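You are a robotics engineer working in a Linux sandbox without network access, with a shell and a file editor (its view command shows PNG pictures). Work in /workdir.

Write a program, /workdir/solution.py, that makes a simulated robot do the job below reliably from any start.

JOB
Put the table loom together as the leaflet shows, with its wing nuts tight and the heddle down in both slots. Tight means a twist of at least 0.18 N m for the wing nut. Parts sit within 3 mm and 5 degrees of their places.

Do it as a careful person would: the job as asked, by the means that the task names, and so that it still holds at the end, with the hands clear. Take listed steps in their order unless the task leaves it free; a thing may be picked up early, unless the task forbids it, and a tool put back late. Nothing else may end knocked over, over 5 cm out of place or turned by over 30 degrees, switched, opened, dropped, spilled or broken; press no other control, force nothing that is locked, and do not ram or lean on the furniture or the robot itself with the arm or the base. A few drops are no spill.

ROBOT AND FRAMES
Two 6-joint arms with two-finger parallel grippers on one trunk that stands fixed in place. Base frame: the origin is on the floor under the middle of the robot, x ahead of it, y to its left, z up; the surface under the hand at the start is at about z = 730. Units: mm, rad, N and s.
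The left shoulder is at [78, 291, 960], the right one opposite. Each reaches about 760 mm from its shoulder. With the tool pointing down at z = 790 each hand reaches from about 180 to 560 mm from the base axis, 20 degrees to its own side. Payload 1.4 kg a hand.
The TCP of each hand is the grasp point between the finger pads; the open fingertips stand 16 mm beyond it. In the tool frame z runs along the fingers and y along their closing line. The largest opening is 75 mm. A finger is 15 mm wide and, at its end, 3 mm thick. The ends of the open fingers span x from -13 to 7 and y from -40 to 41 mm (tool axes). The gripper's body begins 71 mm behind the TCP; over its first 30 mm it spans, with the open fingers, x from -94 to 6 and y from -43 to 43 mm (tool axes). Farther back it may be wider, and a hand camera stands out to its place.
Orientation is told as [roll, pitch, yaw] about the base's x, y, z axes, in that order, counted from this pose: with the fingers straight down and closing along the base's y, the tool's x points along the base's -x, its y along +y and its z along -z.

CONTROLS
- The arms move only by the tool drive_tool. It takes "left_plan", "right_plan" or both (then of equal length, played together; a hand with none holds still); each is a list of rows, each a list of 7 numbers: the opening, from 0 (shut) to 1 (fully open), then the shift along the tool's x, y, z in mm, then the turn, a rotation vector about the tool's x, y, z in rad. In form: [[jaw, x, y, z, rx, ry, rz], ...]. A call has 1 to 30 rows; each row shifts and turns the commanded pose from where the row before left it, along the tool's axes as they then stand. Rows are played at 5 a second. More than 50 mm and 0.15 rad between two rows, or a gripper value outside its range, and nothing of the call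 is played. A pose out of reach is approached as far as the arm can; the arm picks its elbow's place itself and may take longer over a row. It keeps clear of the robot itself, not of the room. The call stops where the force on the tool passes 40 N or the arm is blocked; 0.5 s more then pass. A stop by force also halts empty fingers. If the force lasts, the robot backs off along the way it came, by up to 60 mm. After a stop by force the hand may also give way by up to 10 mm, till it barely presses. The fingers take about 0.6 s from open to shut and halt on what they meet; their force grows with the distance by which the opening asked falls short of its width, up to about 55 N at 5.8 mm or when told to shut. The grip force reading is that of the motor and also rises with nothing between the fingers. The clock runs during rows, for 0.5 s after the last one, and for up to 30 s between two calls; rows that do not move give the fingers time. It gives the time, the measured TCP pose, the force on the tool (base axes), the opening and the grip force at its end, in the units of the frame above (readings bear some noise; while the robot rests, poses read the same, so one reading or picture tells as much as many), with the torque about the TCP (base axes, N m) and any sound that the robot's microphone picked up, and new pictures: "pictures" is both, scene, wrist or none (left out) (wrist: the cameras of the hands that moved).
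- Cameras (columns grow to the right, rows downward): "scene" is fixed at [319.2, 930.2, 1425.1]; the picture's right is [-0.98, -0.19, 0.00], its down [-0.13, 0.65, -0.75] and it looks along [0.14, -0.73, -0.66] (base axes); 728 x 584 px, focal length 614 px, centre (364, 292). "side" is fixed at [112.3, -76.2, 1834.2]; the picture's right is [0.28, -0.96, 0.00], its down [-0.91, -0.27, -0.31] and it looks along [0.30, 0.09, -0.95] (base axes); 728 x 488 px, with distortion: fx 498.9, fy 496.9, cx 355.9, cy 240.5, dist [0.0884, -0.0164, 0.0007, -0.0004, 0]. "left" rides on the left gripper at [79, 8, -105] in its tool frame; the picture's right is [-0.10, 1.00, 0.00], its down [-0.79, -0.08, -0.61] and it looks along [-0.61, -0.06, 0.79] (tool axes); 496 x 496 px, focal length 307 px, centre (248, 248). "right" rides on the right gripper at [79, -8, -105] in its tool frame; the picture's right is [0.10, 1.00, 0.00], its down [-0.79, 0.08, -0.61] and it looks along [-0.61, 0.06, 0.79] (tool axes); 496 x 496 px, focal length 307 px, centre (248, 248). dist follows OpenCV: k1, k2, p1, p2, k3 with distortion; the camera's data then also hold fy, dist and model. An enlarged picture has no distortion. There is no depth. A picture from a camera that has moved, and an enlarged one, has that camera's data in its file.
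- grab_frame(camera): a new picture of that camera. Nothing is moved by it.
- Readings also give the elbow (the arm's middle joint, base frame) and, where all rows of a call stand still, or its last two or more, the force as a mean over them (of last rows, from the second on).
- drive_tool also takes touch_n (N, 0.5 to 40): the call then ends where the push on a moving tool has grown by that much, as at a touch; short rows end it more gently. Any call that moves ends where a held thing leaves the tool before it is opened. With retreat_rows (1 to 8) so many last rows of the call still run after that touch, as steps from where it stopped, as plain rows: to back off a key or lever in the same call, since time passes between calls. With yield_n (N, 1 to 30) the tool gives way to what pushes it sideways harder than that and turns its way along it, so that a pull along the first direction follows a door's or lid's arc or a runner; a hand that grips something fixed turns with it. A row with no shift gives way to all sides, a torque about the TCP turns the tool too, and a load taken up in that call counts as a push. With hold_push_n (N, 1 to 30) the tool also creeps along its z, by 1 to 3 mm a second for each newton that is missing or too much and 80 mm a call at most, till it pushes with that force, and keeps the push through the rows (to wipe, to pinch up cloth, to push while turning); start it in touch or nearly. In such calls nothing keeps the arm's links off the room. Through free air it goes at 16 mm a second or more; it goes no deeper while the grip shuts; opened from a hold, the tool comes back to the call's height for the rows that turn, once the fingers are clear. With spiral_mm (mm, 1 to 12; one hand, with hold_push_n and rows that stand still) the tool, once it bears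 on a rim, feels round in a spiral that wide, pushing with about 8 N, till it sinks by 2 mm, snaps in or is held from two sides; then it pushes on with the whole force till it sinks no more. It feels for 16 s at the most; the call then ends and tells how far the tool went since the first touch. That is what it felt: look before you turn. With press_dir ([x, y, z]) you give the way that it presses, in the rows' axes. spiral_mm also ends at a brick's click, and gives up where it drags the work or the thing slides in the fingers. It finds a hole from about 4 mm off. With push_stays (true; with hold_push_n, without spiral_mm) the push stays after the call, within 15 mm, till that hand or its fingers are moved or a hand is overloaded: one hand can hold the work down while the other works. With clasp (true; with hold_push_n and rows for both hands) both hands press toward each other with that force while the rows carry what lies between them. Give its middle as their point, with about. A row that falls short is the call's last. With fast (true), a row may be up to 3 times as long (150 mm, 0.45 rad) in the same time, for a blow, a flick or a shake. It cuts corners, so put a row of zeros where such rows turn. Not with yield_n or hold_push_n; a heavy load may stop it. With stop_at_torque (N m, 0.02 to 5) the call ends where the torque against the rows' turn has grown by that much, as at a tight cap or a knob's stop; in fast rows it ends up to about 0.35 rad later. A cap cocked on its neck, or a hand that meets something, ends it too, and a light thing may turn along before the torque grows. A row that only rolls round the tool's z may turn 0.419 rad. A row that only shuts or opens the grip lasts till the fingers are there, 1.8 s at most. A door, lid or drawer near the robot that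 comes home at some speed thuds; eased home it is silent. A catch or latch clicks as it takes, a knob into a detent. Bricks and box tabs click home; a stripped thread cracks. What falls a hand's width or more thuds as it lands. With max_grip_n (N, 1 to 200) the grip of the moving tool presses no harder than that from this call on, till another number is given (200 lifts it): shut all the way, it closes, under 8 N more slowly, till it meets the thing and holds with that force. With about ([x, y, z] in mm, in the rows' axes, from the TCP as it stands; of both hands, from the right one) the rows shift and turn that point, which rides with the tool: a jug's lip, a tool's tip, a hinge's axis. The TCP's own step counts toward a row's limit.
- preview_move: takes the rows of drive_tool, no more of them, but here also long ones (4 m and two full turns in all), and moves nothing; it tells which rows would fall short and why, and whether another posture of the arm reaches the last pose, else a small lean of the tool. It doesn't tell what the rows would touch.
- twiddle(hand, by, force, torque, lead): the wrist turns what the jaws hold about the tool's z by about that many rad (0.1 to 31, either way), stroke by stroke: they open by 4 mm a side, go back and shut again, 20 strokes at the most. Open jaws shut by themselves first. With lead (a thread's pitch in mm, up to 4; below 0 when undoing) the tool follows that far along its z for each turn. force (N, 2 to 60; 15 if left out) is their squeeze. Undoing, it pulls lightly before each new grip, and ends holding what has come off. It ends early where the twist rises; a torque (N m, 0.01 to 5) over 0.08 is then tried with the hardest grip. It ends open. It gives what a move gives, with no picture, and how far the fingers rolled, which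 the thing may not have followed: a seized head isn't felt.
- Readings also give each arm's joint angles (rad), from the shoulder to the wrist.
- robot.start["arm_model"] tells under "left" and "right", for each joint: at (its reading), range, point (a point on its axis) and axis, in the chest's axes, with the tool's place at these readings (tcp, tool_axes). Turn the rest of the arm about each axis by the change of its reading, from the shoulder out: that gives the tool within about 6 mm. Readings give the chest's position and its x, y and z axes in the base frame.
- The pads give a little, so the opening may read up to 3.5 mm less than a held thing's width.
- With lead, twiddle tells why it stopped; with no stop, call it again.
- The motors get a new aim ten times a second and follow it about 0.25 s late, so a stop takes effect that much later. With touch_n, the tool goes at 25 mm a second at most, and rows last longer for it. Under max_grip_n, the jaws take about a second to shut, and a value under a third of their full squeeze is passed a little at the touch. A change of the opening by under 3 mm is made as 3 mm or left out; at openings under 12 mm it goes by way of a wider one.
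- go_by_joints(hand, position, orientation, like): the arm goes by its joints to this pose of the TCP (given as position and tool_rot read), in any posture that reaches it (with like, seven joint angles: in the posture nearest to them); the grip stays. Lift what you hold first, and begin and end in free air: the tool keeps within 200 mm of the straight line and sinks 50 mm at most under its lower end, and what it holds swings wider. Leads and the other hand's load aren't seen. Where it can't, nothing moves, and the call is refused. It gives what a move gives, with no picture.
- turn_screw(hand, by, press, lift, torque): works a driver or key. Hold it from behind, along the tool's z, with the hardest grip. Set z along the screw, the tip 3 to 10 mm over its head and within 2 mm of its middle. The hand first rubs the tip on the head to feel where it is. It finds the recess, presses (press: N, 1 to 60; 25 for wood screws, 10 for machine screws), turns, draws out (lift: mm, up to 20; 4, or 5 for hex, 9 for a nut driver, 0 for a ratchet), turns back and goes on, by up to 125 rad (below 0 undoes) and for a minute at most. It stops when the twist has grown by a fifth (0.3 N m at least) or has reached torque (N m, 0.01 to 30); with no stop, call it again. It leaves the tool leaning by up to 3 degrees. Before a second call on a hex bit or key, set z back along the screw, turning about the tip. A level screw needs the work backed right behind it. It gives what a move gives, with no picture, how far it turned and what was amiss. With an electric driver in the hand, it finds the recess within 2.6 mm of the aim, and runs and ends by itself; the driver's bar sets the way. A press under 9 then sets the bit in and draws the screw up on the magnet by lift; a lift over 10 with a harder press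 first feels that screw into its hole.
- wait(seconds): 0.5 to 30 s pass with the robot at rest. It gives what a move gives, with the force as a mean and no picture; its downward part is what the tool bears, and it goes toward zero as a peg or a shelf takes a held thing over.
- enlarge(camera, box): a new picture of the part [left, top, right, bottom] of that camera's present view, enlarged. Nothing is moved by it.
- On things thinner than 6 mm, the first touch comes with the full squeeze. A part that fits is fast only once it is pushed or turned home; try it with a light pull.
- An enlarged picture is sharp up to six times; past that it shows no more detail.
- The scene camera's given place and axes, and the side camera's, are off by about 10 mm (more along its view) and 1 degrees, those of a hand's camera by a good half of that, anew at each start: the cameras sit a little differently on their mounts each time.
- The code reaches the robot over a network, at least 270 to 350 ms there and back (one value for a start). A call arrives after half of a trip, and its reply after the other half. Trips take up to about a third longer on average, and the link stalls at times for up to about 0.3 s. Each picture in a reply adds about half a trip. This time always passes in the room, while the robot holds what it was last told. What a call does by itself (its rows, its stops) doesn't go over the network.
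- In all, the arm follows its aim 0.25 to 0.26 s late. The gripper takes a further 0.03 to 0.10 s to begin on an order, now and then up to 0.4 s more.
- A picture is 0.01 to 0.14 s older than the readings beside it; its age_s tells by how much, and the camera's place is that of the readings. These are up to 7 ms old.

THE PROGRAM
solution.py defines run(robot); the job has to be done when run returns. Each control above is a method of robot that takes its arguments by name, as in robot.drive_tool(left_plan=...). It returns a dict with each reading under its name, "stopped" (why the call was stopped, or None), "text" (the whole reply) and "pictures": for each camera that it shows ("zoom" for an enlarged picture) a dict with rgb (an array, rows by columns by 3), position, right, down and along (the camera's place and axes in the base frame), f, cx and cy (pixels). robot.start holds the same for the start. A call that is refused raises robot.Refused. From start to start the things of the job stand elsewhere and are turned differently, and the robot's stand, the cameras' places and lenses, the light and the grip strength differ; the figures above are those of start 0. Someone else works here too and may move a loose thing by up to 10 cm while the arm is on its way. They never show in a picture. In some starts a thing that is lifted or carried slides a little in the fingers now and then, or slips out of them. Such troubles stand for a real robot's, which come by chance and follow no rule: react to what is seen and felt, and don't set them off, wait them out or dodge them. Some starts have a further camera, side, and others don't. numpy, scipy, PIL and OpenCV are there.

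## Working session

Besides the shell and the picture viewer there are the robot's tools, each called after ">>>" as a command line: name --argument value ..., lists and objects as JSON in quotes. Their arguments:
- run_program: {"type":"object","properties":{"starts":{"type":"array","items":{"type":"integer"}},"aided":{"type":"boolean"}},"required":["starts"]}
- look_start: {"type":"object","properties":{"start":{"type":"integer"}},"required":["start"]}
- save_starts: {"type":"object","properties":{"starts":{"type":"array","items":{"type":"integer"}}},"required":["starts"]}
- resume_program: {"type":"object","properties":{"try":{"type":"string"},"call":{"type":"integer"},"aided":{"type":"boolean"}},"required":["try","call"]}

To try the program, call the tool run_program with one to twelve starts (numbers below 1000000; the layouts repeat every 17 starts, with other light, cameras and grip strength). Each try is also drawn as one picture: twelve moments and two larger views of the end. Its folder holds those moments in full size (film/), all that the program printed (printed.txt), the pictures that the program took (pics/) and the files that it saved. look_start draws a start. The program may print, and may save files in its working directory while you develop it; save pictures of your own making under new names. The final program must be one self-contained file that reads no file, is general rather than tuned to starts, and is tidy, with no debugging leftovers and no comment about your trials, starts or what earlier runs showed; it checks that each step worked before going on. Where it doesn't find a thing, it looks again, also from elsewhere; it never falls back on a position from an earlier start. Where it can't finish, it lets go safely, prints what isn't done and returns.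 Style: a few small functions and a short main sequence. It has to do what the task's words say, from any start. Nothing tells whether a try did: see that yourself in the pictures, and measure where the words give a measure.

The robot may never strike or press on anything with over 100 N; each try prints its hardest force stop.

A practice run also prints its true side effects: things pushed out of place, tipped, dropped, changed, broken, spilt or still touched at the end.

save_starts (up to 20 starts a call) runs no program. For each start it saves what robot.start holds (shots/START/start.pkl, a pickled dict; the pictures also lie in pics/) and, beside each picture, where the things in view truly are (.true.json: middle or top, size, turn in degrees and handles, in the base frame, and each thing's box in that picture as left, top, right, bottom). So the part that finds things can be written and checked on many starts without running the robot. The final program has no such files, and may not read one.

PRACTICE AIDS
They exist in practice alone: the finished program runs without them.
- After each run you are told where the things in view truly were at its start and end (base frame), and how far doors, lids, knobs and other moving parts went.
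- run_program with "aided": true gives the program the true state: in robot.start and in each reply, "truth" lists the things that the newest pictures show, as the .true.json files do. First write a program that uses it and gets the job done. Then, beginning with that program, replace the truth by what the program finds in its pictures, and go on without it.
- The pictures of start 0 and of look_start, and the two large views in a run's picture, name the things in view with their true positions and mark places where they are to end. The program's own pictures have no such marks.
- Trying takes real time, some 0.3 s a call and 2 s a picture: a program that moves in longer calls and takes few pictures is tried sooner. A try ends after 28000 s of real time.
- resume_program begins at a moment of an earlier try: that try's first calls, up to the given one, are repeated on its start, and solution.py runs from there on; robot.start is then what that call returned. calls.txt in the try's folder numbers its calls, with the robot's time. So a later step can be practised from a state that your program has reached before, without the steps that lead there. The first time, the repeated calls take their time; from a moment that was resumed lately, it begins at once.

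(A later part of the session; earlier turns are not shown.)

```bash
cd /workdir; cat src/f_calib.py src/g_find.py src/h_bench.py
```

```text
# ---------------------------------------------------------------- calibration

def white_of(views):
    """The camera's colour cast, from the commonest tint among the bright pixels."""
    pixels = np.log(np.vstack([v.rgb[:200:3, ::3].reshape(-1, 3) for v in views]) + 10.0)
    pixels = pixels[(pixels.min(1) > np.log(90)) & (pixels.max(1) < np.log(260))]
    pixels -= pixels.mean(1, keepdims=True)
    white = np.zeros(3)
    for radius in (0.16, 0.1, 0.06, 0.04):
        white = np.median(pixels[norm(pixels - white) < radius], axis=0)
    return white


def sight(view, T, H, noise):
    """A measured camera pose in the frame of the thing seen, and the matrix that weighs its error."""
    covariance = np.linalg.inv(H) + np.diag(np.repeat(noise, 3) ** 2)
    return view, inv(T) @ view.pose, np.linalg.cholesky(np.linalg.inv(covariance)).T


def adjust(arms, bed, bed_sights, hand_sights):
    """Finds the arms' errors and the bed's pose that explain the sights best."""
    def residual(x):
        for arm, errors in zip(arms, x[3:].reshape(2, -1)):
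            arm.errors = errors * Arm.SPREAD
        T = shift(x[0], x[1], TABLE, x[2] / 100)
        misses = [W @ untwist(inv(T @ C) @ v.arm.pose(v.q) @ v.arm.mount()) for v, C, W in bed_sights]
        misses += [W @ untwist(inv(C) @ v.arm.mount()) for v, C, W in hand_sights]
        return np.concatenate([x[3:], *(m / (1 + m @ m / 16) ** 0.25 for m in misses)])

    start = np.concatenate([(*bed[:2, 3], 100 * yaw_of(bed)), *(a.errors / Arm.SPREAD for a in arms)])
    x = least_squares(residual, start, method="lm", max_nfev=300, xtol=1e-6, ftol=1e-4).x
    residual(x)
    return shift(x[0], x[1], TABLE, x[2] / 100)


def bed_sights(views, bed):
    spread, sights = [15] * 3 + [0.06] * 3, []
    for view in views:
        view.update()
        rough = fit([view], SHAPES["bed top"], bed, spread, view.pose, (), (30, 24, 18, 12, 8, 6, 4, 3), "pale")[0]
        T, quality, H = max((fit([view], SHAPES["bed"], X, spread, view.pose, (), (4, 3, 2, 2, 1.5, 1.2, 1, 1))
                             for X in (rough, bed)), key=lambda r: r[1])
        QS.append(quality)  #dbg
        if quality > 0.55:
            sights.append(sight(view, T, H, (0.7, 0.002)))
    return sights


def hand_sight(view):
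    hand, spread = hand_shape(round(view.gap)), [3, 3, 5, 0.007, 0.007, 0.007]
    T = fit([view], hand, view.tool, spread, view.pose, (), (20, 16, 12, 8, 5, 3), "black floor")[0]
    T, quality, H = fit([view], hand, T, spread, view.pose)
    return quality, sight(view, T, H, (0.3, 0.003))


def facing(views, bed):
    """The bed's pose, turned so that its red mark and its brass pins are where they belong."""
    def marks(T):
        spots = [("red", (0, -100), 20), ("brass", (66, -39), 28), ("brass", (-66, -39), 28)]
        return sum(overhead(views, colour, apply(T, table_grid(at, (10, 10))), z).sum() for colour, at, z in spots)
    return max(bed, bed @ shift(yaw=PI), key=marks)


# ---------------------------------------------------------------- finding parts

LOOKS = {  # main colours, further colours at the rim, and the heights between which the body lies
    "bed top": ("pale", "", 18, 20), "loom": ("pale wood red brown", "", 18, 20),
    "shuttle": ("red teal", "brown", 6, 16), "riser": ("black", "", 2, 14),
    "rail": ("wood", "pale", 6, 18), "beam": ("red", "brown", 6, 16), "nut": ("brass", "wood", 2, 14),
    "block": ("brown", "red", 8, 34), "heddle": ("wood", "", 56, 68),
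}
COUNTS = {"shuttle": 1, "riser": 4, "rail": 2, "beam": 2, "nut": 4, "block": 2, "heddle": 1}
CELL = 2.5
LYING = (6, 6, 0.1, 0.001, 0.001, 0.25)


def table_grid(centre, half):
    axes = [np.arange(c - h, c + h, CELL) for c, h in zip(centre, half)]
    return np.stack(np.meshgrid(*axes, [0.0], indexing="ij"), 3)[:, :, 0]


GRID = table_grid((510, 80), (370, 640))


def overhead(views, colours, grid, z):
    """How much of these colours the views show at a level, as if seen from straight above."""
    total, weights, points = 0, 0.01, grid + (0, 0, z)
    for view in views:
        u, ray = np.float32(view.project(points)), points - view.pose[:3, 3]
        steep = (ray[..., 2] ** 2 / (ray * ray).sum(2)) ** 3
        weight = cv2.remap(view.clear(), u, None, cv2.INTER_LINEAR) * steep
        total, weights = total + weight * cv2.remap(view.share(colours), u, None, cv2.INTER_LINEAR), weights + weight
    return np.float32(total / weights)


def silhouette(things, grid, margin):
    """The cells of a grid that the things cover from above, grown by a margin."""
    mask = np.zeros(grid.shape[:2], np.uint8)
    for shape, T, *_ in things:
        for solid in shape.solids:
            corners = np.int32((apply(T, solid) - grid[0, 0])[:, 1::-1] / CELL * 16)
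            cv2.fillConvexPoly(mask, cv2.convexHull(corners), 1, shift=4)
    size = 2 * int(margin / CELL) + 1
    return np.float32(cv2.dilate(mask, cv2.getStructuringElement(cv2.MORPH_ELLIPSE, (size, size))))


def footprint(shape, yaw, margin):
    """A shape's silhouette as a filter kernel."""
    half = CELL * int((norm(shape.skin[:, :2]).max() + 20) / CELL)
    return silhouette([(shape, shift(yaw=yaw))], table_grid((1e-3, 1e-3), (half + 1e-3, half + 1e-3)), margin)


def candidates(kind, views, level, count):
    """The likeliest poses of a kind: its colour within its outline, and none around it."""
    (colours, _, low, high), shape = LOOKS[kind], SHAPES[kind]
    level += STAND * (kind == "heddle")
    own = sum(overhead(views, colours, GRID, level + z) for z in (low, high)) / 2
    on_table = level == TABLE and kind in COUNTS
    around = overhead(views, "table", GRID, TABLE + high / 2) if on_table else 1 - own
    yaws = [0.0] if kind == "riser" else np.arange(0, PI, min(0.26, 7 / shape.radius))
    scores = []
    for yaw in yaws:
        inside, near, far = (footprint(shape, yaw, margin) for margin in (0, 5, 13))
        scores.append(cv2.filter2D(own, -1, inside / inside.sum(), borderType=cv2.BORDER_CONSTANT)
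                      * cv2.filter2D(around, -1, (far - near) / (far - near).sum(), borderType=cv2.BORDER_CONSTANT))
    score, turn, found = np.max(scores, 0), np.argmax(scores, 0), []
    while len(found) < count and score.max() > 0.08:
        at = np.unravel_index(score.argmax(), score.shape)
        found.append((shift(*GRID[at][:2], level, yaws[turn[at]]), score[at]))
        local = np.abs(apply(inv(found[-1][0]), GRID)[..., :2])
        score[(local < np.abs(shape.skin[:, :2]).max(0) + 12).all(2)] = 0
    return found


def best_views(views, kind, T, count):
    def worth(view):
        ray = T[:3, 3] - view.pose[:3, 3]
        return outline(view, SHAPES[kind], T, ())[1].sum() * ray[2] ** 2 / norm(ray) ** 3
    return sorted(views, key=worth, reverse=True)[:count]


def match(kind, views, T, others=()):
    """Fits a lying part that is roughly at T. Gives the pose and how well colour and edges agree."""
    shape, colours, results = SHAPES[kind], " ".join(LOOKS[kind][:2]), []
    for yaw in np.arange(4) * PI / 4 if kind in ("nut", "block") else [0]:
        X = T @ shift(yaw=yaw)
        if kind == "heddle":
            X, agree, _ = fit(views, shape, X, LYING[:5] + (0.05,), others=others, reaches=(8, 6, 4, 3, 2, 2))
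        else:
            X, agree, _ = fit(views, shape, X, LYING, others=others, reaches=(8, 6, 4, 3, 3, 2), colour=colours)
        results.append((agree, X))
    agree, X = max(results, key=lambda r: r[0])
    X, quality, _ = fit(views, shape, X, LYING, others=others, reaches=(3, 2, 2))
    return X, np.sqrt(agree * quality)


def find(views, wanted, free, level):
    """The wanted numbers of parts that lie at a level, on free cells of the grid. The surest come first."""
    scored, found = [], []
    for kind, count in wanted.items():
        for T, score in candidates(kind, views, level, count + 4) if count else []:
            X, quality = match(kind, best_views(views, kind, T, 3), T)
            scored.append((quality ** 0.7 * score ** 0.3, kind, X))
    for quality, kind, X in sorted(scored, key=lambda r: -r[0]):
        cells = silhouette([(SHAPES[kind], X)], GRID, 0)
        if quality > 0.2 and (cells * free).sum() > 0.75 * cells.sum():
            if sum(k == kind for k, _ in found) < wanted[kind]:
                found.append((kind, X))
                free = free * (1 - cells)
            note("found" if found[-1][1] is X else "spare", kind, X[:3, 3].round(), round(quality, 2))  #dbg
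    return found


# ---------------------------------------------------------------- the bench

SURVEY = [(215, 400, 1000, 0), (370, 400, 1020, 0.1), (430, 370, 1060, 0.45),
          (430, 130, 1060, 0.45), (360, 130, 1010, 0.1), (215, 130, 1000, 0)]
BED_VIEWS = [(330, 0, 0), (290, 1.3, 0), (300, 0, 0.5), (360, -0.6, 0.2), (290, -1.3, 0)]
CRUISE = TABLE + 118


def raised(T, z):
    return shift(z=z) @ T


def flat(T, z=TABLE):
    return shift(*T[:2, 3], z, yaw_of(T))


def turns(count):
    return np.array([shift(yaw=2 * PI * i / count) for i in range(count)])


def nearest(kind, T, old):
    """Of the poses that look the same as T, the one nearest to the old one."""
    change = yaw_of(old) - yaw_of(T)
    return T @ shift(yaw=change if kind == "riser" else change - wrap(change, PI))


def reachable(arm, X):
    """X, moved level as far as is needed to bring it into reach and clear of the robot."""
    inward = (arm.chain.foot - X[:3, 3])[:2]
    for _ in range(50):
        q = arm.joints(X)
        if q[2] < arm.chain.straight() + 0.2 or q[3] > arm.chain.high[3] - 0.05:
            X = shift(*(4 * inward / norm(inward))) @ X
        elif arm.leeway(X) < 6:
            X = shift(4) @ X
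        else:
            break
    return X


def view_pose(arm, target, distance, roll=0.0, lean=0.0):
    """A tool pose from which the camera has the target in the clear part of its picture."""
    out = target - arm.chain.foot
    for more in np.arange(0, 1.0, 0.1):
        R = rot((0, 0, np.arctan2(out[1], out[0]))) @ rot((0, -lean - more, 0)) @ rot((0, 0, roll)) @ DOWN
        X = frame(target - R @ (arm.lens[:3, 3] + distance * np.array([-0.34, 0, 0.94])), R)
        if arm.slack(X) > 0.08:
            return X


def look(arm, T=None, half=None):
    """A view from where the arm is; with T, an enlarged one that reaches half mm around T."""
    if T is None:
        return View(arm, arm.snap())
    x, y, z = apply(inv(arm.pose() @ arm.mount()), T[:3, 3])
    size = np.clip(arm.optics["f"] * half / z, 42, 248)
    u = np.clip(np.array([x, y]) / z * arm.optics["f"] + 248, size, 496 - size)
    return View(arm, arm.snap(np.r_[u - size, u + size]))


class Part:
    """A thing on the table: its kind, its pose, and its seat on the bed once it is there."""

    def __init__(self, kind, pose):
        self.kind, self.shape, self.pose = kind, SHAPES[kind], pose
        self.seat, self.tight, self.moves = None, False, 0


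class Bench:
    """The arms and all that is known about the things in front of them."""

    def __init__(self, robot):
        self.arms = [Arm(robot, "left"), Arm(robot, "right")]
        self.parts, self.bed = [], Part("bed", np.eye(4))
        self.loom, self.bare, self.mishaps = self.bed.shape, None, []
        self.busy, self.carried = None, None  # the arm over the table; the plan for what it holds

    def loose(self, *kinds):
        return [p for p in self.parts if p.seat is None and p.kind in (kinds or COUNTS)]

    def seated(self, *kinds):
        return [p for p in self.parts if p.seat is not None and p.kind in (kinds or COUNTS)]

    def things(self, *but):
        """Shape, pose and a margin of doubt for the bed, the parts and the heddle's stand."""
        stands = [(SHAPES["stand"], flat(p.pose), 1.0) for p in self.loose("heddle") if p not in but]
        return stands + [(p.shape, p.pose, 1.0) for p in (self.bed, *self.parts) if p not in but]

    def set_bed(self, T):
        self.bed.pose = flat(T)
        for part in self.seated():
            part.pose = self.bed.pose @ part.seat

    def fix(self, part, seat):
        """Notes that a part is in a seat, or with None that it is not. Firm ones serve as landmarks."""
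        part.seat = seat
        self.set_bed(self.bed.pose)
        firm = [(p.shape, p.seat) for p in self.seated("shuttle", "riser", "rail", "beam", "block")]
        self.loom = joined([(self.bed.shape, np.eye(4)), *firm])

    def lose(self, part):
        self.parts.remove(part)
        self.fix(part, None)
        raise Trouble(f"the {part.kind} is not where it should be")

    def doubt(self, arm, X):
        """What speaks against a pose: the mishaps that the arm has had in or near it."""
        return sum(2 * np.exp(-(norm((X - M)[:2, 3]) / 40) ** 2 - (norm(rotvec(inv(M) @ X)) / 0.4) ** 2)
                   for other, M in self.mishaps if other is arm)

    def park(self, arm):
        side = np.sign(arm.chain.foot[1])
        self.travel(arm, tool_pose((200, 430 * side, 1000), 0.6 * side))
        self.busy = None

    def travel(self, arm, X):
        """Goes to X over everything on the table."""
        if self.busy not in (None, arm):
            self.park(self.busy)
        self.busy = arm
        load = [apply(self.carried[1], self.carried[0].part.shape.skin)] if self.carried else []
        points = np.vstack([*hand_shape(75, True).solids, *load])

        def high(T):
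            return reachable(arm, raised(T, max(0, CRUISE - apply(T, points)[:, 2].min())))

        for _ in range(3):
            start = arm.pose(arm.goal)
            a, b = arm.joints(high(start)), arm.joints(high(X))
            across = [arm.joints(high(arm.pose(q))) for q in np.linspace(a, b, int(np.abs(b - a).max() / 0.085) + 2)]
            if arm.follow(arm.straight(start, high(start), 25) + across[1:] + arm.straight(high(X), X, 25)):
                return arm.trim()
            if arm.reply["stopped"]:
                break
            if norm((arm.pose() - X)[:3, 3]) < 20:
                return
        raise Trouble("the arm was stopped on its way")

    def views(self, arm, poses):
        found = []
        for X in poses:
            if X is not None:
                self.travel(arm, reachable(arm, X))
                found.append(look(arm))
        return found

    def survey(self, arm, attempt):
        """Views of an arm's half of the table; each attempt takes them from somewhat elsewhere."""
        side, ahead, aside = np.sign(arm.chain.foot[1]), 25 - 25 * np.cos(2 * attempt), 30 * np.sin(1.2 * attempt)
        arm.jaw = 1.0
        return self.views(arm, [tool_pose((x + ahead, y * side + 50 + aside, z), 0, tilt) for x, y, z, tilt in SURVEY])

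    def circle_bed(self, arm, ways):
        return self.views(arm, [view_pose(arm, self.bed.pose[:3, 3] + (0, 0, 18), *way) for way in ways])

    def spot_bed(self, views):
        """Finds the bed by its colours, turned as nearly as before as its outline allows."""
        kind = "loom" if self.seated("rail") else "bed top"
        spots = candidates(kind, views, TABLE, 1)
        if not spots:
            raise Trouble("the bed is not found")
        T = spots[0][0]
        if self.bare is not None:
            T = T @ shift(yaw=PI / 2 * round((yaw_of(self.bed.pose) - yaw_of(T)) / (PI / 2)))
        return flat(fit(views, SHAPES[kind], T, (20, 20, 1, 0.004, 0.004, 0.2), None, (), (30, 24, 18, 12), LOOKS[kind][0])[0])

    def calibrate(self, views):
        """Calibrates the arms and their cameras on the bare bed, and so finds its exact pose."""
        hands = []
        for arm in self.arms:
            own = [v for v in views if v.arm is arm]
            arm.white = white_of(own)
            hands += [s for _, s in sorted(map(hand_sight, own), key=lambda r: -r[0])[:2]]
        self.set_bed(self.spot_bed(views))
        views = views + [view for arm in self.arms[::-1] for view in self.circle_bed(arm, BED_VIEWS)]
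        for ways in (turns(4)[:2], turns(1), turns(1)):
            sights, bed = max(((bed_sights(views, T), T) for T in self.bed.pose @ ways), key=lambda r: len(r[0]))
            if len(sights) < 6:
                raise Trouble("the bed is not found")
            bed = adjust(self.arms, bed, sights, hands)
            for view in views:
                view.update()
            self.set_bed(facing(views, bed))
            note("bed", self.bed.pose[:2, 3], 57.3 * yaw_of(self.bed.pose), len(sights))  #dbg
        if min(sum(view.arm is arm for view, *_ in sights) for arm in self.arms) < 4:
            raise Trouble("a camera does not show the bed well enough")

    def locate(self, views, hiding=()):
        """The bed's pose as these views show it, with their small errors of height and tilt."""
        others = [*((p.shape, p.pose, 1.5) for p in self.seated("nut", "heddle")), *hiding]
        T, quality, _ = search(views, self.loom, self.bed.pose, (4, 4, 3, 0.012, 0.012, 0.012), (12, 12, 0, 0, 0, 0.024),
                               frame(views[0].tool[:3, 3]), others)
        note("   bed", quality, untwist(inv(self.bed.pose) @ T) * DEG)  #dbg
        record("locate", self, views, hiding=[(o[1]) for o in hiding], result=T, quality=quality)  #dbg
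        if quality < 0.3:
            show(views[0], [(self.loom, T)])  #dbg
            raise Trouble("the bed is not where it was")
        self.set_bed(T)
        return T

    def refind_bed(self, views):
        """Finds the bed again, near its last place or else where its colours are."""
        view = best_views(views, "bed", self.bed.pose, 1)
        spread, span = (12, 12, 5, 0.02, 0.02, 0.06), (16, 16, 0, 0, 0, 0.07)
        fits = [search(view, self.loom, T, spread, span) for T in (self.bed.pose, self.spot_bed(views))]
        self.set_bed(max(fits, key=lambda r: r[2])[0])
        self.locate(view)

    def explore(self, attempt):
        """Looks the table over for the bed, the loose parts and bare places."""
        for arm in self.arms:
            self.park(arm)
        views = [view for arm in self.arms for view in self.survey(arm, attempt)]
        if self.bare is None:
            self.calibrate(views)
        else:
            views += self.circle_bed(self.busy, BED_VIEWS[:3])
            self.refind_bed(views)
        self.parts = [p for p in self.parts if p.pose[2, 3] > TABLE + 15]
        bed, free = silhouette([(self.bed.shape, self.bed.pose)], GRID, 0), 1 - silhouette(self.things(self.bed), GRID, 0)
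        for level, area in (TABLE, 1 - bed), (TABLE + 20, bed):  # what is missing on the table may have fallen on the bed
            wanted = {kind: count - sum(p.kind == kind for p in self.parts) for kind, count in COUNTS.items()}
            self.parts += [Part(kind, T) for kind, T in find(views, wanted, free * area, level)]
        table = overhead(views, "table", GRID, TABLE) - overhead(views, "edge", GRID, TABLE) / 2
        self.bare = np.maximum(cv2.GaussianBlur(table, (0, 0), 1) > 0.45, silhouette(self.things(), GRID, 22))
        cv2.imwrite(f"bare{attempt}.png", np.uint8(self.bare * 255 - 100 * silhouette(self.things(), GRID, 0)))  #dbg
```

```bash
cd /workdir; cat src/i_plan.py src/j_work.py
```

```text
# ---------------------------------------------------------------- choosing grasps

SEATS = {  # the leaflet's steps: places on the bed, and the height above them at which a part engages
    "shuttle": ([shift(0, -39, 20)], 14),
    "riser": ([shift(*at, 20) for at in BOLTS], 59),
    "rail": ([shift(105 * a, 0, 34, PI / 2) for a in SIDES], 45),
    "beam": ([shift(0, 85 * a, 52) for a in SIDES], 27),
    "nut": ([shift(*at, 74) for at in BOLTS], 5),
    "block": ([shift(105 * a, 0, 52, PI / 2) for a in SIDES], 14),
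    "heddle": ([shift(0, 0, 25)], 14),
}
GRIPS = {  # height of the pinch, and its offsets toward the camera, the best first
    "shuttle": (7, (20, 0, -20)), "riser": (6, (0,)), "rail": (8, (25, 40, 10, -15)), "beam": (7, (36, 50, 15, -20, -50)),
    "nut": (5.5, (0,)), "block": (18, (0,)), "heddle": (60, (48, 65, 20)),
}
TILTS = (0, 0.15, 0.3, 0.45, 0.6, -0.2, -0.4)
STEEP = (0.75, 0.88)
LEANS = (0.15, -0.15, 0.3, -0.3, 0.45, -0.45, 0.6, -0.6)
PINCH = shift(1, 0, -10)


class Grasp:
    """Where the tool is in a part's frame, how wide and deep it takes the part, and how awkward that is."""

    def __init__(self, kind, offset, tilt, yaw, lean):
        skin = SHAPES[kind].skin[SHAPES[kind].skin[:, 2] > GRIPS[kind][0] - 4.5]
        G = shift(-offset, 0, GRIPS[kind][0], yaw) @ frame(R=rot((lean, 0, 0))) @ tool_pose((0, 0, 0), 0, tilt) @ PINCH
        self.width = np.ptp(apply(inv(G), skin)[:, 1])
        self.opening = min(75, self.width + (36 if kind == "heddle" else 20))
        lowest = min(apply(G, tip)[:, 2].min() for tip in hand_shape(round(self.opening)).solids[:2])
        self.pose, self.depth = raised(G, max(0, 1.2 - lowest)), skin[:, 2].max() - max(1.2, lowest)
        self.cost = 0.15 * GRIPS[kind][1].index(offset) + 1.5 * abs(tilt) + 6 * abs(lean) + abs(np.sin(2 * yaw)) + 0.2 * abs(yaw)
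        self.settled = Grasp(kind, offset, tilt, yaw, 0) if lean else self  # leaning pads may turn the part flat against them


@cache
def grasps(kind, rough):
    """The grasps of a kind. Rough ones only serve to move a part about on the table."""
    small, rough = SHAPES[kind].radius < 60, rough or kind == "heddle"
    yaws = [0, PI / 2] if kind == "block" else [0]
    if rough and kind in ("nut", "block"):
        yaws += [step * PI / 8 for step in (1, -1, 2, -2, 3, -3)]
    ways = product(GRIPS[kind][1], TILTS + STEEP * rough, yaws, (0, *LEANS[:4 if small else None] * rough))
    return [Grasp(kind, *way) for way in ways]


def ease(arm, X, rise):
    """The arm's slack at X and that far above it; ample slack counts no more than enough."""
    slack = arm.slack(X)
    return slack if slack < 0 else min(slack, arm.slack(raised(X, rise)), (arm.leeway(X) - 4) / 100, 0.3)


def room(X, gap, things):
    """The least distance between the hand at X and the table or a thing."""
    hand = hand_shape(round(gap), True)
    return min(apply(X, hand.skin)[:, 2].min() - TABLE + 1, *(clearance(hand, X, *t[:2]) for t in things))


class Plan:
    """An arm, a grasp, and the poses in which a part is taken up and put down."""

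    def __init__(self, arm, part, grasp, source, target, cost):
        self.arm, self.part, self.grasp, self.source, self.target, self.cost = arm, part, grasp, source, target, cost
        self.gripped = self.held = None  # the part's pose in the tool frame: when it was taken, and as last seen

    def to(self, target, cost):
        return Plan(self.arm, self.part, self.grasp, self.source, target, self.cost + cost)

    def ease(self, pose, rise):
        return min(ease(self.arm, pose @ grasp.pose, rise) for grasp in {self.grasp, self.grasp.settled})

    def has_room(self, bench, pose, more=()):
        things = [*bench.things(self.part), (self.part.shape, pose), *more]
        return room(raised(pose, 2) @ self.grasp.pose, self.grasp.opening, things) > 3.5


def takes(bench, part, pose, rough=False):
    """The ways in which an arm reaches the part at that pose, without a target yet; the best first."""
    found = []
    for arm, grasp, turn in product(bench.arms, grasps(part.kind, rough), turns(16 if part.kind == "riser" else 2)):
        slack = ease(arm, pose @ turn @ grasp.pose, 10) if distance(arm, pose) < 800 else 0
        if slack > 0.02:
            found.append(Plan(arm, part, grasp, pose @ turn, None,
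                              grasp.cost - 2 * slack + bench.doubt(arm, pose @ turn @ grasp.pose)))
    return sorted(found, key=lambda p: p.cost)


def direct_plan(bench, part, pose, seat):
    """The best way to bring a part from that pose to a seat in one go, or None."""
    targets = bench.bed.pose @ seat @ turns(16 if part.kind in ("riser", "nut") else 2)
    found, tried = [], set()
    for take in takes(bench, part, pose):
        if found and take.cost > found[0].cost + 1:
            break
        if (take.arm, take.grasp) not in tried and take.has_room(bench, take.source):
            tried.add((take.arm, take.grasp))
            slacks = [take.ease(T, SEATS[part.kind][1] + 14) for T in targets]
            plans = [take.to(T, 0.05 * abs(take.arm.joints(X)[5]) - 3 * slack + bench.doubt(take.arm, X))
                     for T, X, slack in zip(targets, targets @ take.grasp.pose, slacks) if slack > 0.05]
            found += islice((p for p in sorted(plans, key=lambda p: p.cost) if p.has_room(bench, p.target)), 1)
            found.sort(key=lambda p: p.cost)
    return found[0] if found else None


def free_spots(bench, part, avoid=()):
    """Poses in which the part would lie on bare table, clear of everything else."""
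    taken, spots = np.maximum(1 - bench.bare, silhouette([*bench.things(part), *avoid], GRID, 8)), []
    for yaw in np.arange(8) * PI / 8:
        blocked = cv2.filter2D(taken, -1, footprint(part.shape, yaw, 18))[::8, ::8]
        spots += [shift(x, y, TABLE, yaw + half) for x, y, _ in GRID[::8, ::8][blocked < 2] for half in (0, PI)]
    return spots


def distance(arm, T):
    return norm((T[:3, 3] - arm.chain.foot)[:2])


def drop_spots(bench, take, spots, user):
    """The spots at which a taken part can be put down, those handiest for the next user first."""
    spots = sorted(spots, key=lambda T: abs(distance(user, T) - 370) + 0.5 * abs(distance(take.arm, T) - 400))
    return (T for T in spots if distance(take.arm, T) < 700 and take.ease(T, 25) > 0.12 and take.has_room(bench, T))


def service(arm, kind, place):
    """The arm's slack when it puts a part in at that place with the best of the plainer grasps."""
    return max(ease(arm, place @ turn @ grasp.pose, SEATS[kind][1] + 14) - grasp.cost / 20
               for grasp, turn in product(grasps(kind, False), turns(2)) if grasp.cost < 1.2)


def relay_plan(bench, part, seat, avoid=()):
    """The best way to move a part to a free spot from which its seat is easier to reach, or None."""
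    place = bench.bed.pose @ seat
    user = max(bench.arms, key=lambda arm: service(arm, part.kind, place) - distance(arm, place) / 1e4)
    spots, found = free_spots(bench, part, avoid) if part.kind != "heddle" else [], []
    for take in islice((t for t in takes(bench, part, part.pose, True) if t.has_room(bench, t.source)), 4):
        for T in islice(drop_spots(bench, take, spots, user), 0, 30, 3):
            onward = direct_plan(bench, part, T, seat)
            found.append(take.to(T, (onward.cost if onward else distance(user, T) / 100) - take.ease(T, 25)))
    return min(found, key=lambda p: p.cost, default=None)


# ---------------------------------------------------------------- picking and placing

def inspect(bench, arm, part):
    """Measures a lying part from where the arm is."""
    others, view, shape = bench.things(part), look(arm), part.shape
    ray = view.pose[:3, 3] - part.pose[:3, 3]
    spread = (5, 5, 0.1 if ray[2] > 0.6 * norm(ray) else 3, 0.001, 0.001, 0.25)
    starts = part.pose, match(part.kind, [view], part.pose, others)[0]
    T, quality, _ = max((search([view], shape, X, spread, (9, 7, 0, 0, 0, 4 / shape.radius), None, others) for X in starts),
                        key=lambda r: r[2])
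    record("inspect", bench, [view], kind=part.kind, pose=part.pose, result=T, quality=quality); sharp = 0  #dbg
    if shape.radius < 60:
        view = look(arm, T, shape.radius + 15)
        T, sharp, _ = fit([view], shape, T, spread, None, others, (8, 6, 4, 3, 2, 2, 1.5))
        quality = max(quality, sharp)
    note("inspect", part.kind, (T - part.pose)[:3, 3], 57.3 * wrap(yaw_of(T) - yaw_of(part.pose), PI), quality, sharp)  #dbg
    show(view, [(part.shape, T)], others)  #dbg
    if quality < 0.3:
        bench.lose(part)
    part.pose = nearest(part.kind, flat(T, T[2, 3]), part.pose)


def stroke(arm, X, depth):
    """Rises, comes straight down on X and goes on by depth. Alike strokes meet alike friction."""
    here, top = arm.pose(arm.goal), reachable(arm, raised(X, 14))
    a, b = (reachable(arm, raised(T, max(top[2, 3], here[2, 3]) - T[2, 3])) for T in (here, top))
    path = arm.straight(here, a, 6) + arm.straight(a, b, 12) + arm.straight(b, top, 9) + [arm.joints(top)]
    arm.follow(path + arm.straight(top, X, 4) + arm.straight(X, raised(X, -depth), 3))


def count_move(part):
    part.moves += 1
    if part.moves > 6:
        raise Trouble(f"the {part.kind} gets no nearer to its place")


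def reach_for(bench, plan):
    """Brings the open fingers down around the part, correcting by sight."""
    arm, part, grasp = plan.arm, plan.part, plan.grasp
    part.pose, arm.jaw = plan.source, 1.0
    bench.travel(arm, reachable(arm, raised(part.pose @ grasp.pose, grasp.depth + 45)))
    inspect(bench, arm, part)
    arm.jaw, level, aim = grasp.opening / 75, part.pose[2, 3], np.zeros(3)
    stroke(arm, reachable(arm, raised(part.pose @ grasp.pose, grasp.depth + 18)), 8)
    for _ in range(4):
        aim = np.clip(aim + 0.8 * (arm.miss() - aim), (-9, -9, 0), 9)
        stroke(arm, frame(aim) @ raised(part.pose @ grasp.pose, grasp.depth), grasp.depth)
        short = (arm.pose() - part.pose @ grasp.pose)[2, 3] - 1.5  # the table may stop the fingertips early
        part.pose = raised(part.pose, np.clip(short, 0, max(0, level + 6 - part.pose[2, 3])) * (part.kind != "heddle"))
        inspect(bench, arm, part)
        miss = (part.pose @ grasp.pose - arm.pose())[:3, 3]
        note("at grasp", miss, arm.miss(), "F", arm.reply[arm.side + "_force"])  #dbg
        if norm(miss[:2]) < 1.8 + part.shape.radius / 50 and abs(miss[2]) < 3:
            return
    if norm(miss) > 6:
        raise Trouble(f"the hand does not get at the {part.kind}")


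def pick(bench, plan):
    """Takes the part and lifts it."""
    arm, part, grasp = plan.arm, plan.part, plan.grasp
    note("PLAN", part.kind, arm.side, part.pose[:2, 3].round(), plan.target[:3, 3].round(), plan.grasp.cost, plan.cost, "call", arm.robot.n, "t", time.time() % 10000)  #dbg
    count_move(part)
    reach_for(bench, plan)
    miss = untwist(inv(arm.pose()) @ part.pose @ grasp.pose)
    plan.gripped = plan.held = twist(miss * (1, 0, 1, 0, 1, 0)) @ inv(grasp.pose)
    arm.grip(0, 200 if grasp.settled is grasp else 10)
    note("gripped", arm.gap, grasp.width)  #dbg
    bench.carried = plan
    arm.move(reachable(arm, raised(part.pose @ grasp.pose, 35)), step=6)
    arm.grip(0)
    note("lifted", arm.gap)  #dbg
    settle(plan)


def settle(plan):
    """Tells by the finger gap whether the carried part is still there, and whether it has turned flat against the pads."""
    if plan.arm.gap < 3:
        raise Trouble(f"the {plan.part.kind} is not in the hand")
    if plan.arm.gap < plan.grasp.settled.width + 0.3 and plan.grasp is not plan.grasp.settled:
        plan.gripped = plan.held = plan.gripped @ plan.grasp.pose @ inv(plan.grasp.settled.pose)
        plan.grasp = plan.grasp.settled


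def see_held(plan):
    """Measures the carried part in the hand, where it may have slid. Gives the views."""
    settle(plan)
    arm, kind, shape = plan.arm, plan.part.kind, plan.part.shape
    views = [look(arm)]
    tool, free = views[0].tool, 0.02 if kind == "heddle" else 1  # the heddle shows neither its height nor its pitch
    pivot = tool @ inv(PINCH)
    if shape.radius < 60:
        views.append(look(arm, tool @ plan.held, shape.radius + 25))
    else:
        pivot[:3, :3] = (tool @ plan.gripped)[:3, :3]
    spread = (3, 0.7, 2 * free, 0.015, 0.04 * free, 0.2 if kind == "nut" else 0.015)
    span = (5 if shape.radius < 60 else 12, 1, 4 * free, 0, 0.06 * free, 0)
    T, quality, _ = search(views, shape, tool @ plan.gripped, spread, span, pivot)
    note("   held", quality, untwist(inv(tool) @ T @ plan.grasp.pose) * DEG, arm.gap)  #dbg
    plan.held = inv(tool) @ T
    return views


def measure(bench, plan):
    """Measures the carried part in the hand and the bed. Gives the bed's pose as the camera sees it now."""
    views = see_held(plan)
    shape, T = plan.part.shape, views[0].tool @ plan.held
    bed = bench.locate(views, [(shape, T, 2.0)])
    show(views[-1], [(shape, T), (bench.loom, bed)], [(shape, T, 0.0)])  #dbg
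    record("measure", bench, views, kind=plan.part.kind, gripped=plan.gripped, held=plan.held, grasp=plan.grasp.pose, target=plan.target, result=bed)  #dbg
    return bed


def heights(part, T):
    """The heights of the part's two ends when it is at T."""
    return apply(T, np.outer(SIDES, (max(0, part.shape.skin[:, 0].max() - 17), 0, 0)))[:, 2]


def press_home(plan, place):
    """Slides a part down its bolts or pins; where it sticks, eases it and rocks it a little. Gives the height left."""
    arm, held = plan.arm, plan.held
    for attempt in range(4):
        here = inv(place) @ arm.pose() @ held
        rock = twist(np.r_[0, 0, 0, np.cos(2.4 * attempt), np.sin(2.4 * attempt) / 2, 0] * 0.012 * attempt)
        over = place @ shift(*here[:2, 3] / 2, here[2, 3] + 4 * (attempt > 0), yaw_of(here) / 2) @ rock
        if attempt:
            arm.move(over @ inv(held), step=3)
        arm.move(raised(over, place[2, 3] - over[2, 3] - 6) @ inv(held), step=4, touch_n=14)
        left = heights(plan.part, inv(place) @ arm.pose() @ held).max()
        note("home", attempt, untwist(inv(place) @ arm.pose() @ held) * DEG, "F", arm.reply[arm.side + "_force"], bool(arm.reply["stopped"]))  #dbg
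        if left < 3.5 + 1.5 * attempt:
            break
    return left


def engage(bench, plan, seat):
    """Lowers the carried part in strokes until its holes take the bolts or pins, and slides it home.

    Where it comes to rest on their tips instead, that height tells the camera's error of depth.
    """
    arm, part, rests, top = plan.arm, plan.part, [], -2.0
    depth, small = SEATS[part.kind][1], part.shape.radius < 60
    gate = raised(seat, depth)
    above = 75 if part.kind == "heddle" else 60
    bench.travel(arm, reachable(arm, raised(bench.bed.pose @ gate @ inv(plan.held) @ shift(35 * small), above)))
    aim = measure(bench, plan) @ gate
    for attempt in range(18):
        used = plan.held
        stroke(arm, aim @ inv(used), 13)
        bed = measure(bench, plan)
        tool = inv(bed @ gate) @ arm.pose()
        here, off = tool @ plan.held, untwist(tool @ used)
        height = heights(part, here).max()
        note("stroke", part.kind, attempt, untwist(here) * DEG, heights(part, here), "F", arm.reply[arm.side + "_force"], "err", true_error(bench, bed))  #dbg
        if height < top - min(5.0, 0.6 * depth):
            centred = abs(here[0, 3]) < 1.0 + attempt / 10 if part.kind == "heddle" else norm(here[:2, 3]) < 5
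            if centred and (part.kind in ("nut", "heddle") or press_home(plan, bed @ seat) < 0.4 * depth):
                return
        elif height < 5:
            rests.append(height)
            top = sorted(rests)[len(rests) // 2]
        ray = here[:3, 3] - (tool @ arm.mount())[:3, 3]
        bias = ray[:2] / min(ray[2], -0.7 * norm(ray)) * top * small * bool(rests)
        x, y, turn = 0.7 * max(0, attempt - 1) ** 0.5 * np.cos(attempt * np.array([2.4, 2.4, 1.0]) - (0, PI / 2, 0))
        aim = aim @ shift(*((x * (part.kind != "heddle"), y) + bias - off[:2]), 0, turn / 250 - off[5])
    arm.move(raised(arm.pose(), 30), step=5)
    raise Trouble(f"the {part.kind} does not go on")


def let_go(bench, arm, opening):
    arm.move(raised(arm.pose(), -1), step=3)
    arm.grip(opening)
    bench.carried = None
    arm.move(reachable(arm, raised(arm.pose(), 45)), step=8)


def glances(bench, arm, part):
    """Views of a part: one from where the arm is, then two from elsewhere."""
    arm.grip(75)
    yield look(arm)
    for roll in (1.2, -1.2):
        yield from bench.views(arm, [view_pose(arm, part.pose[:3, 3] + (0, 0, 20), 190 + part.shape.radius / 2, roll)])


def misfit(bench, view, part):
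    """The pose of a part relative to its seat as the view shows it, or None if it is not seen there."""
    place, others = bench.locate([view]) @ part.seat, bench.things(part)
    if part.kind == "heddle":
        T, quality, _ = search([view], part.shape, place, (4, 2, 0.1, 0.02, 0.001, 0.02), (8, 3, 0, 0, 0, 0.02), None, others)
    else:
        fits = [(*fit([view], part.shape, raised(place, z), (2, 2, 2, 0.02, 0.02, 0.03), None, others, (6, 4, 3, 2, 1.5))[:2], z)
                for z in np.arange(0, SEATS[part.kind][1] + 5, 8)]
        T, quality, _ = max(fits, key=lambda r: r[1] - 0.1 * (r[2] > 0))
    note("misfit", part.kind, quality, untwist(inv(place) @ T) * DEG, view.arm.robot.near(place, part.kind))  #dbg
    show(view, [(part.shape, T)], others); record("misfit", bench, [view], kind=part.kind, seat=part.seat, result=T, quality=quality)  #dbg
    return inv(place) @ T if quality > 0.35 else None


def sits(part, off):
    if part.kind == "heddle":
        return abs(off[0, 3]) < 2.1 and abs(off[1, 3]) < 2.5
    return heights(part, off).max() < 4 + SEATS[part.kind][1] / 10 and norm(off[:2, 3]) < 4


def fit_in(bench, plan):
    """Carries out a plan whose target is a seat, and looks whether the part sits there. If not, it counts as loose."""
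    arm, part, seat = plan.arm, plan.part, inv(bench.bed.pose) @ plan.target
    pick(bench, plan)
    engage(bench, plan, seat)
    bench.fix(part, seat)
    let_go(bench, arm, plan.grasp.opening)
    if part.kind != "nut":
        askew = None
        for view in glances(bench, arm, part):
            off = misfit(bench, view, part)
            if off is not None and sits(part, off):
                return
            askew = off if askew is None else askew
        if askew is None:
            bench.lose(part)
        bench.fix(part, None)
        part.pose = flat(part.pose @ askew, (part.pose @ askew)[2, 3])


def put_down(bench, target):
    """Sets the carried part on the table."""
    plan = bench.carried
    arm, part = plan.arm, plan.part
    bench.travel(arm, reachable(arm, raised(target @ inv(plan.held), 25)))
    see_held(plan)
    target = target @ shift(yaw=yaw_of(inv(target) @ arm.pose() @ plan.held))
    stroke(arm, raised(target @ inv(plan.held), 3), 10)
    note("down", untwist(inv(target) @ arm.pose() @ plan.held) * DEG, "F", arm.reply[arm.side + "_force"])  #dbg
    part.pose = flat(arm.pose() @ plan.held, target[2, 3])
    let_go(bench, arm, plan.grasp.opening)
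    inspect(bench, arm, part)
    part.pose = flat(part.pose, target[2, 3])
    note("TRUE", arm.robot.near(part.pose, part.kind))  #dbg


def relay(bench, part, seat, avoid=()):
    """Moves a part to a better place on the table."""
    plan = relay_plan(bench, part, seat, avoid)
    if plan is None:
        rake(bench, part)
    else:
        pick(bench, plan)
        put_down(bench, plan.target)
```

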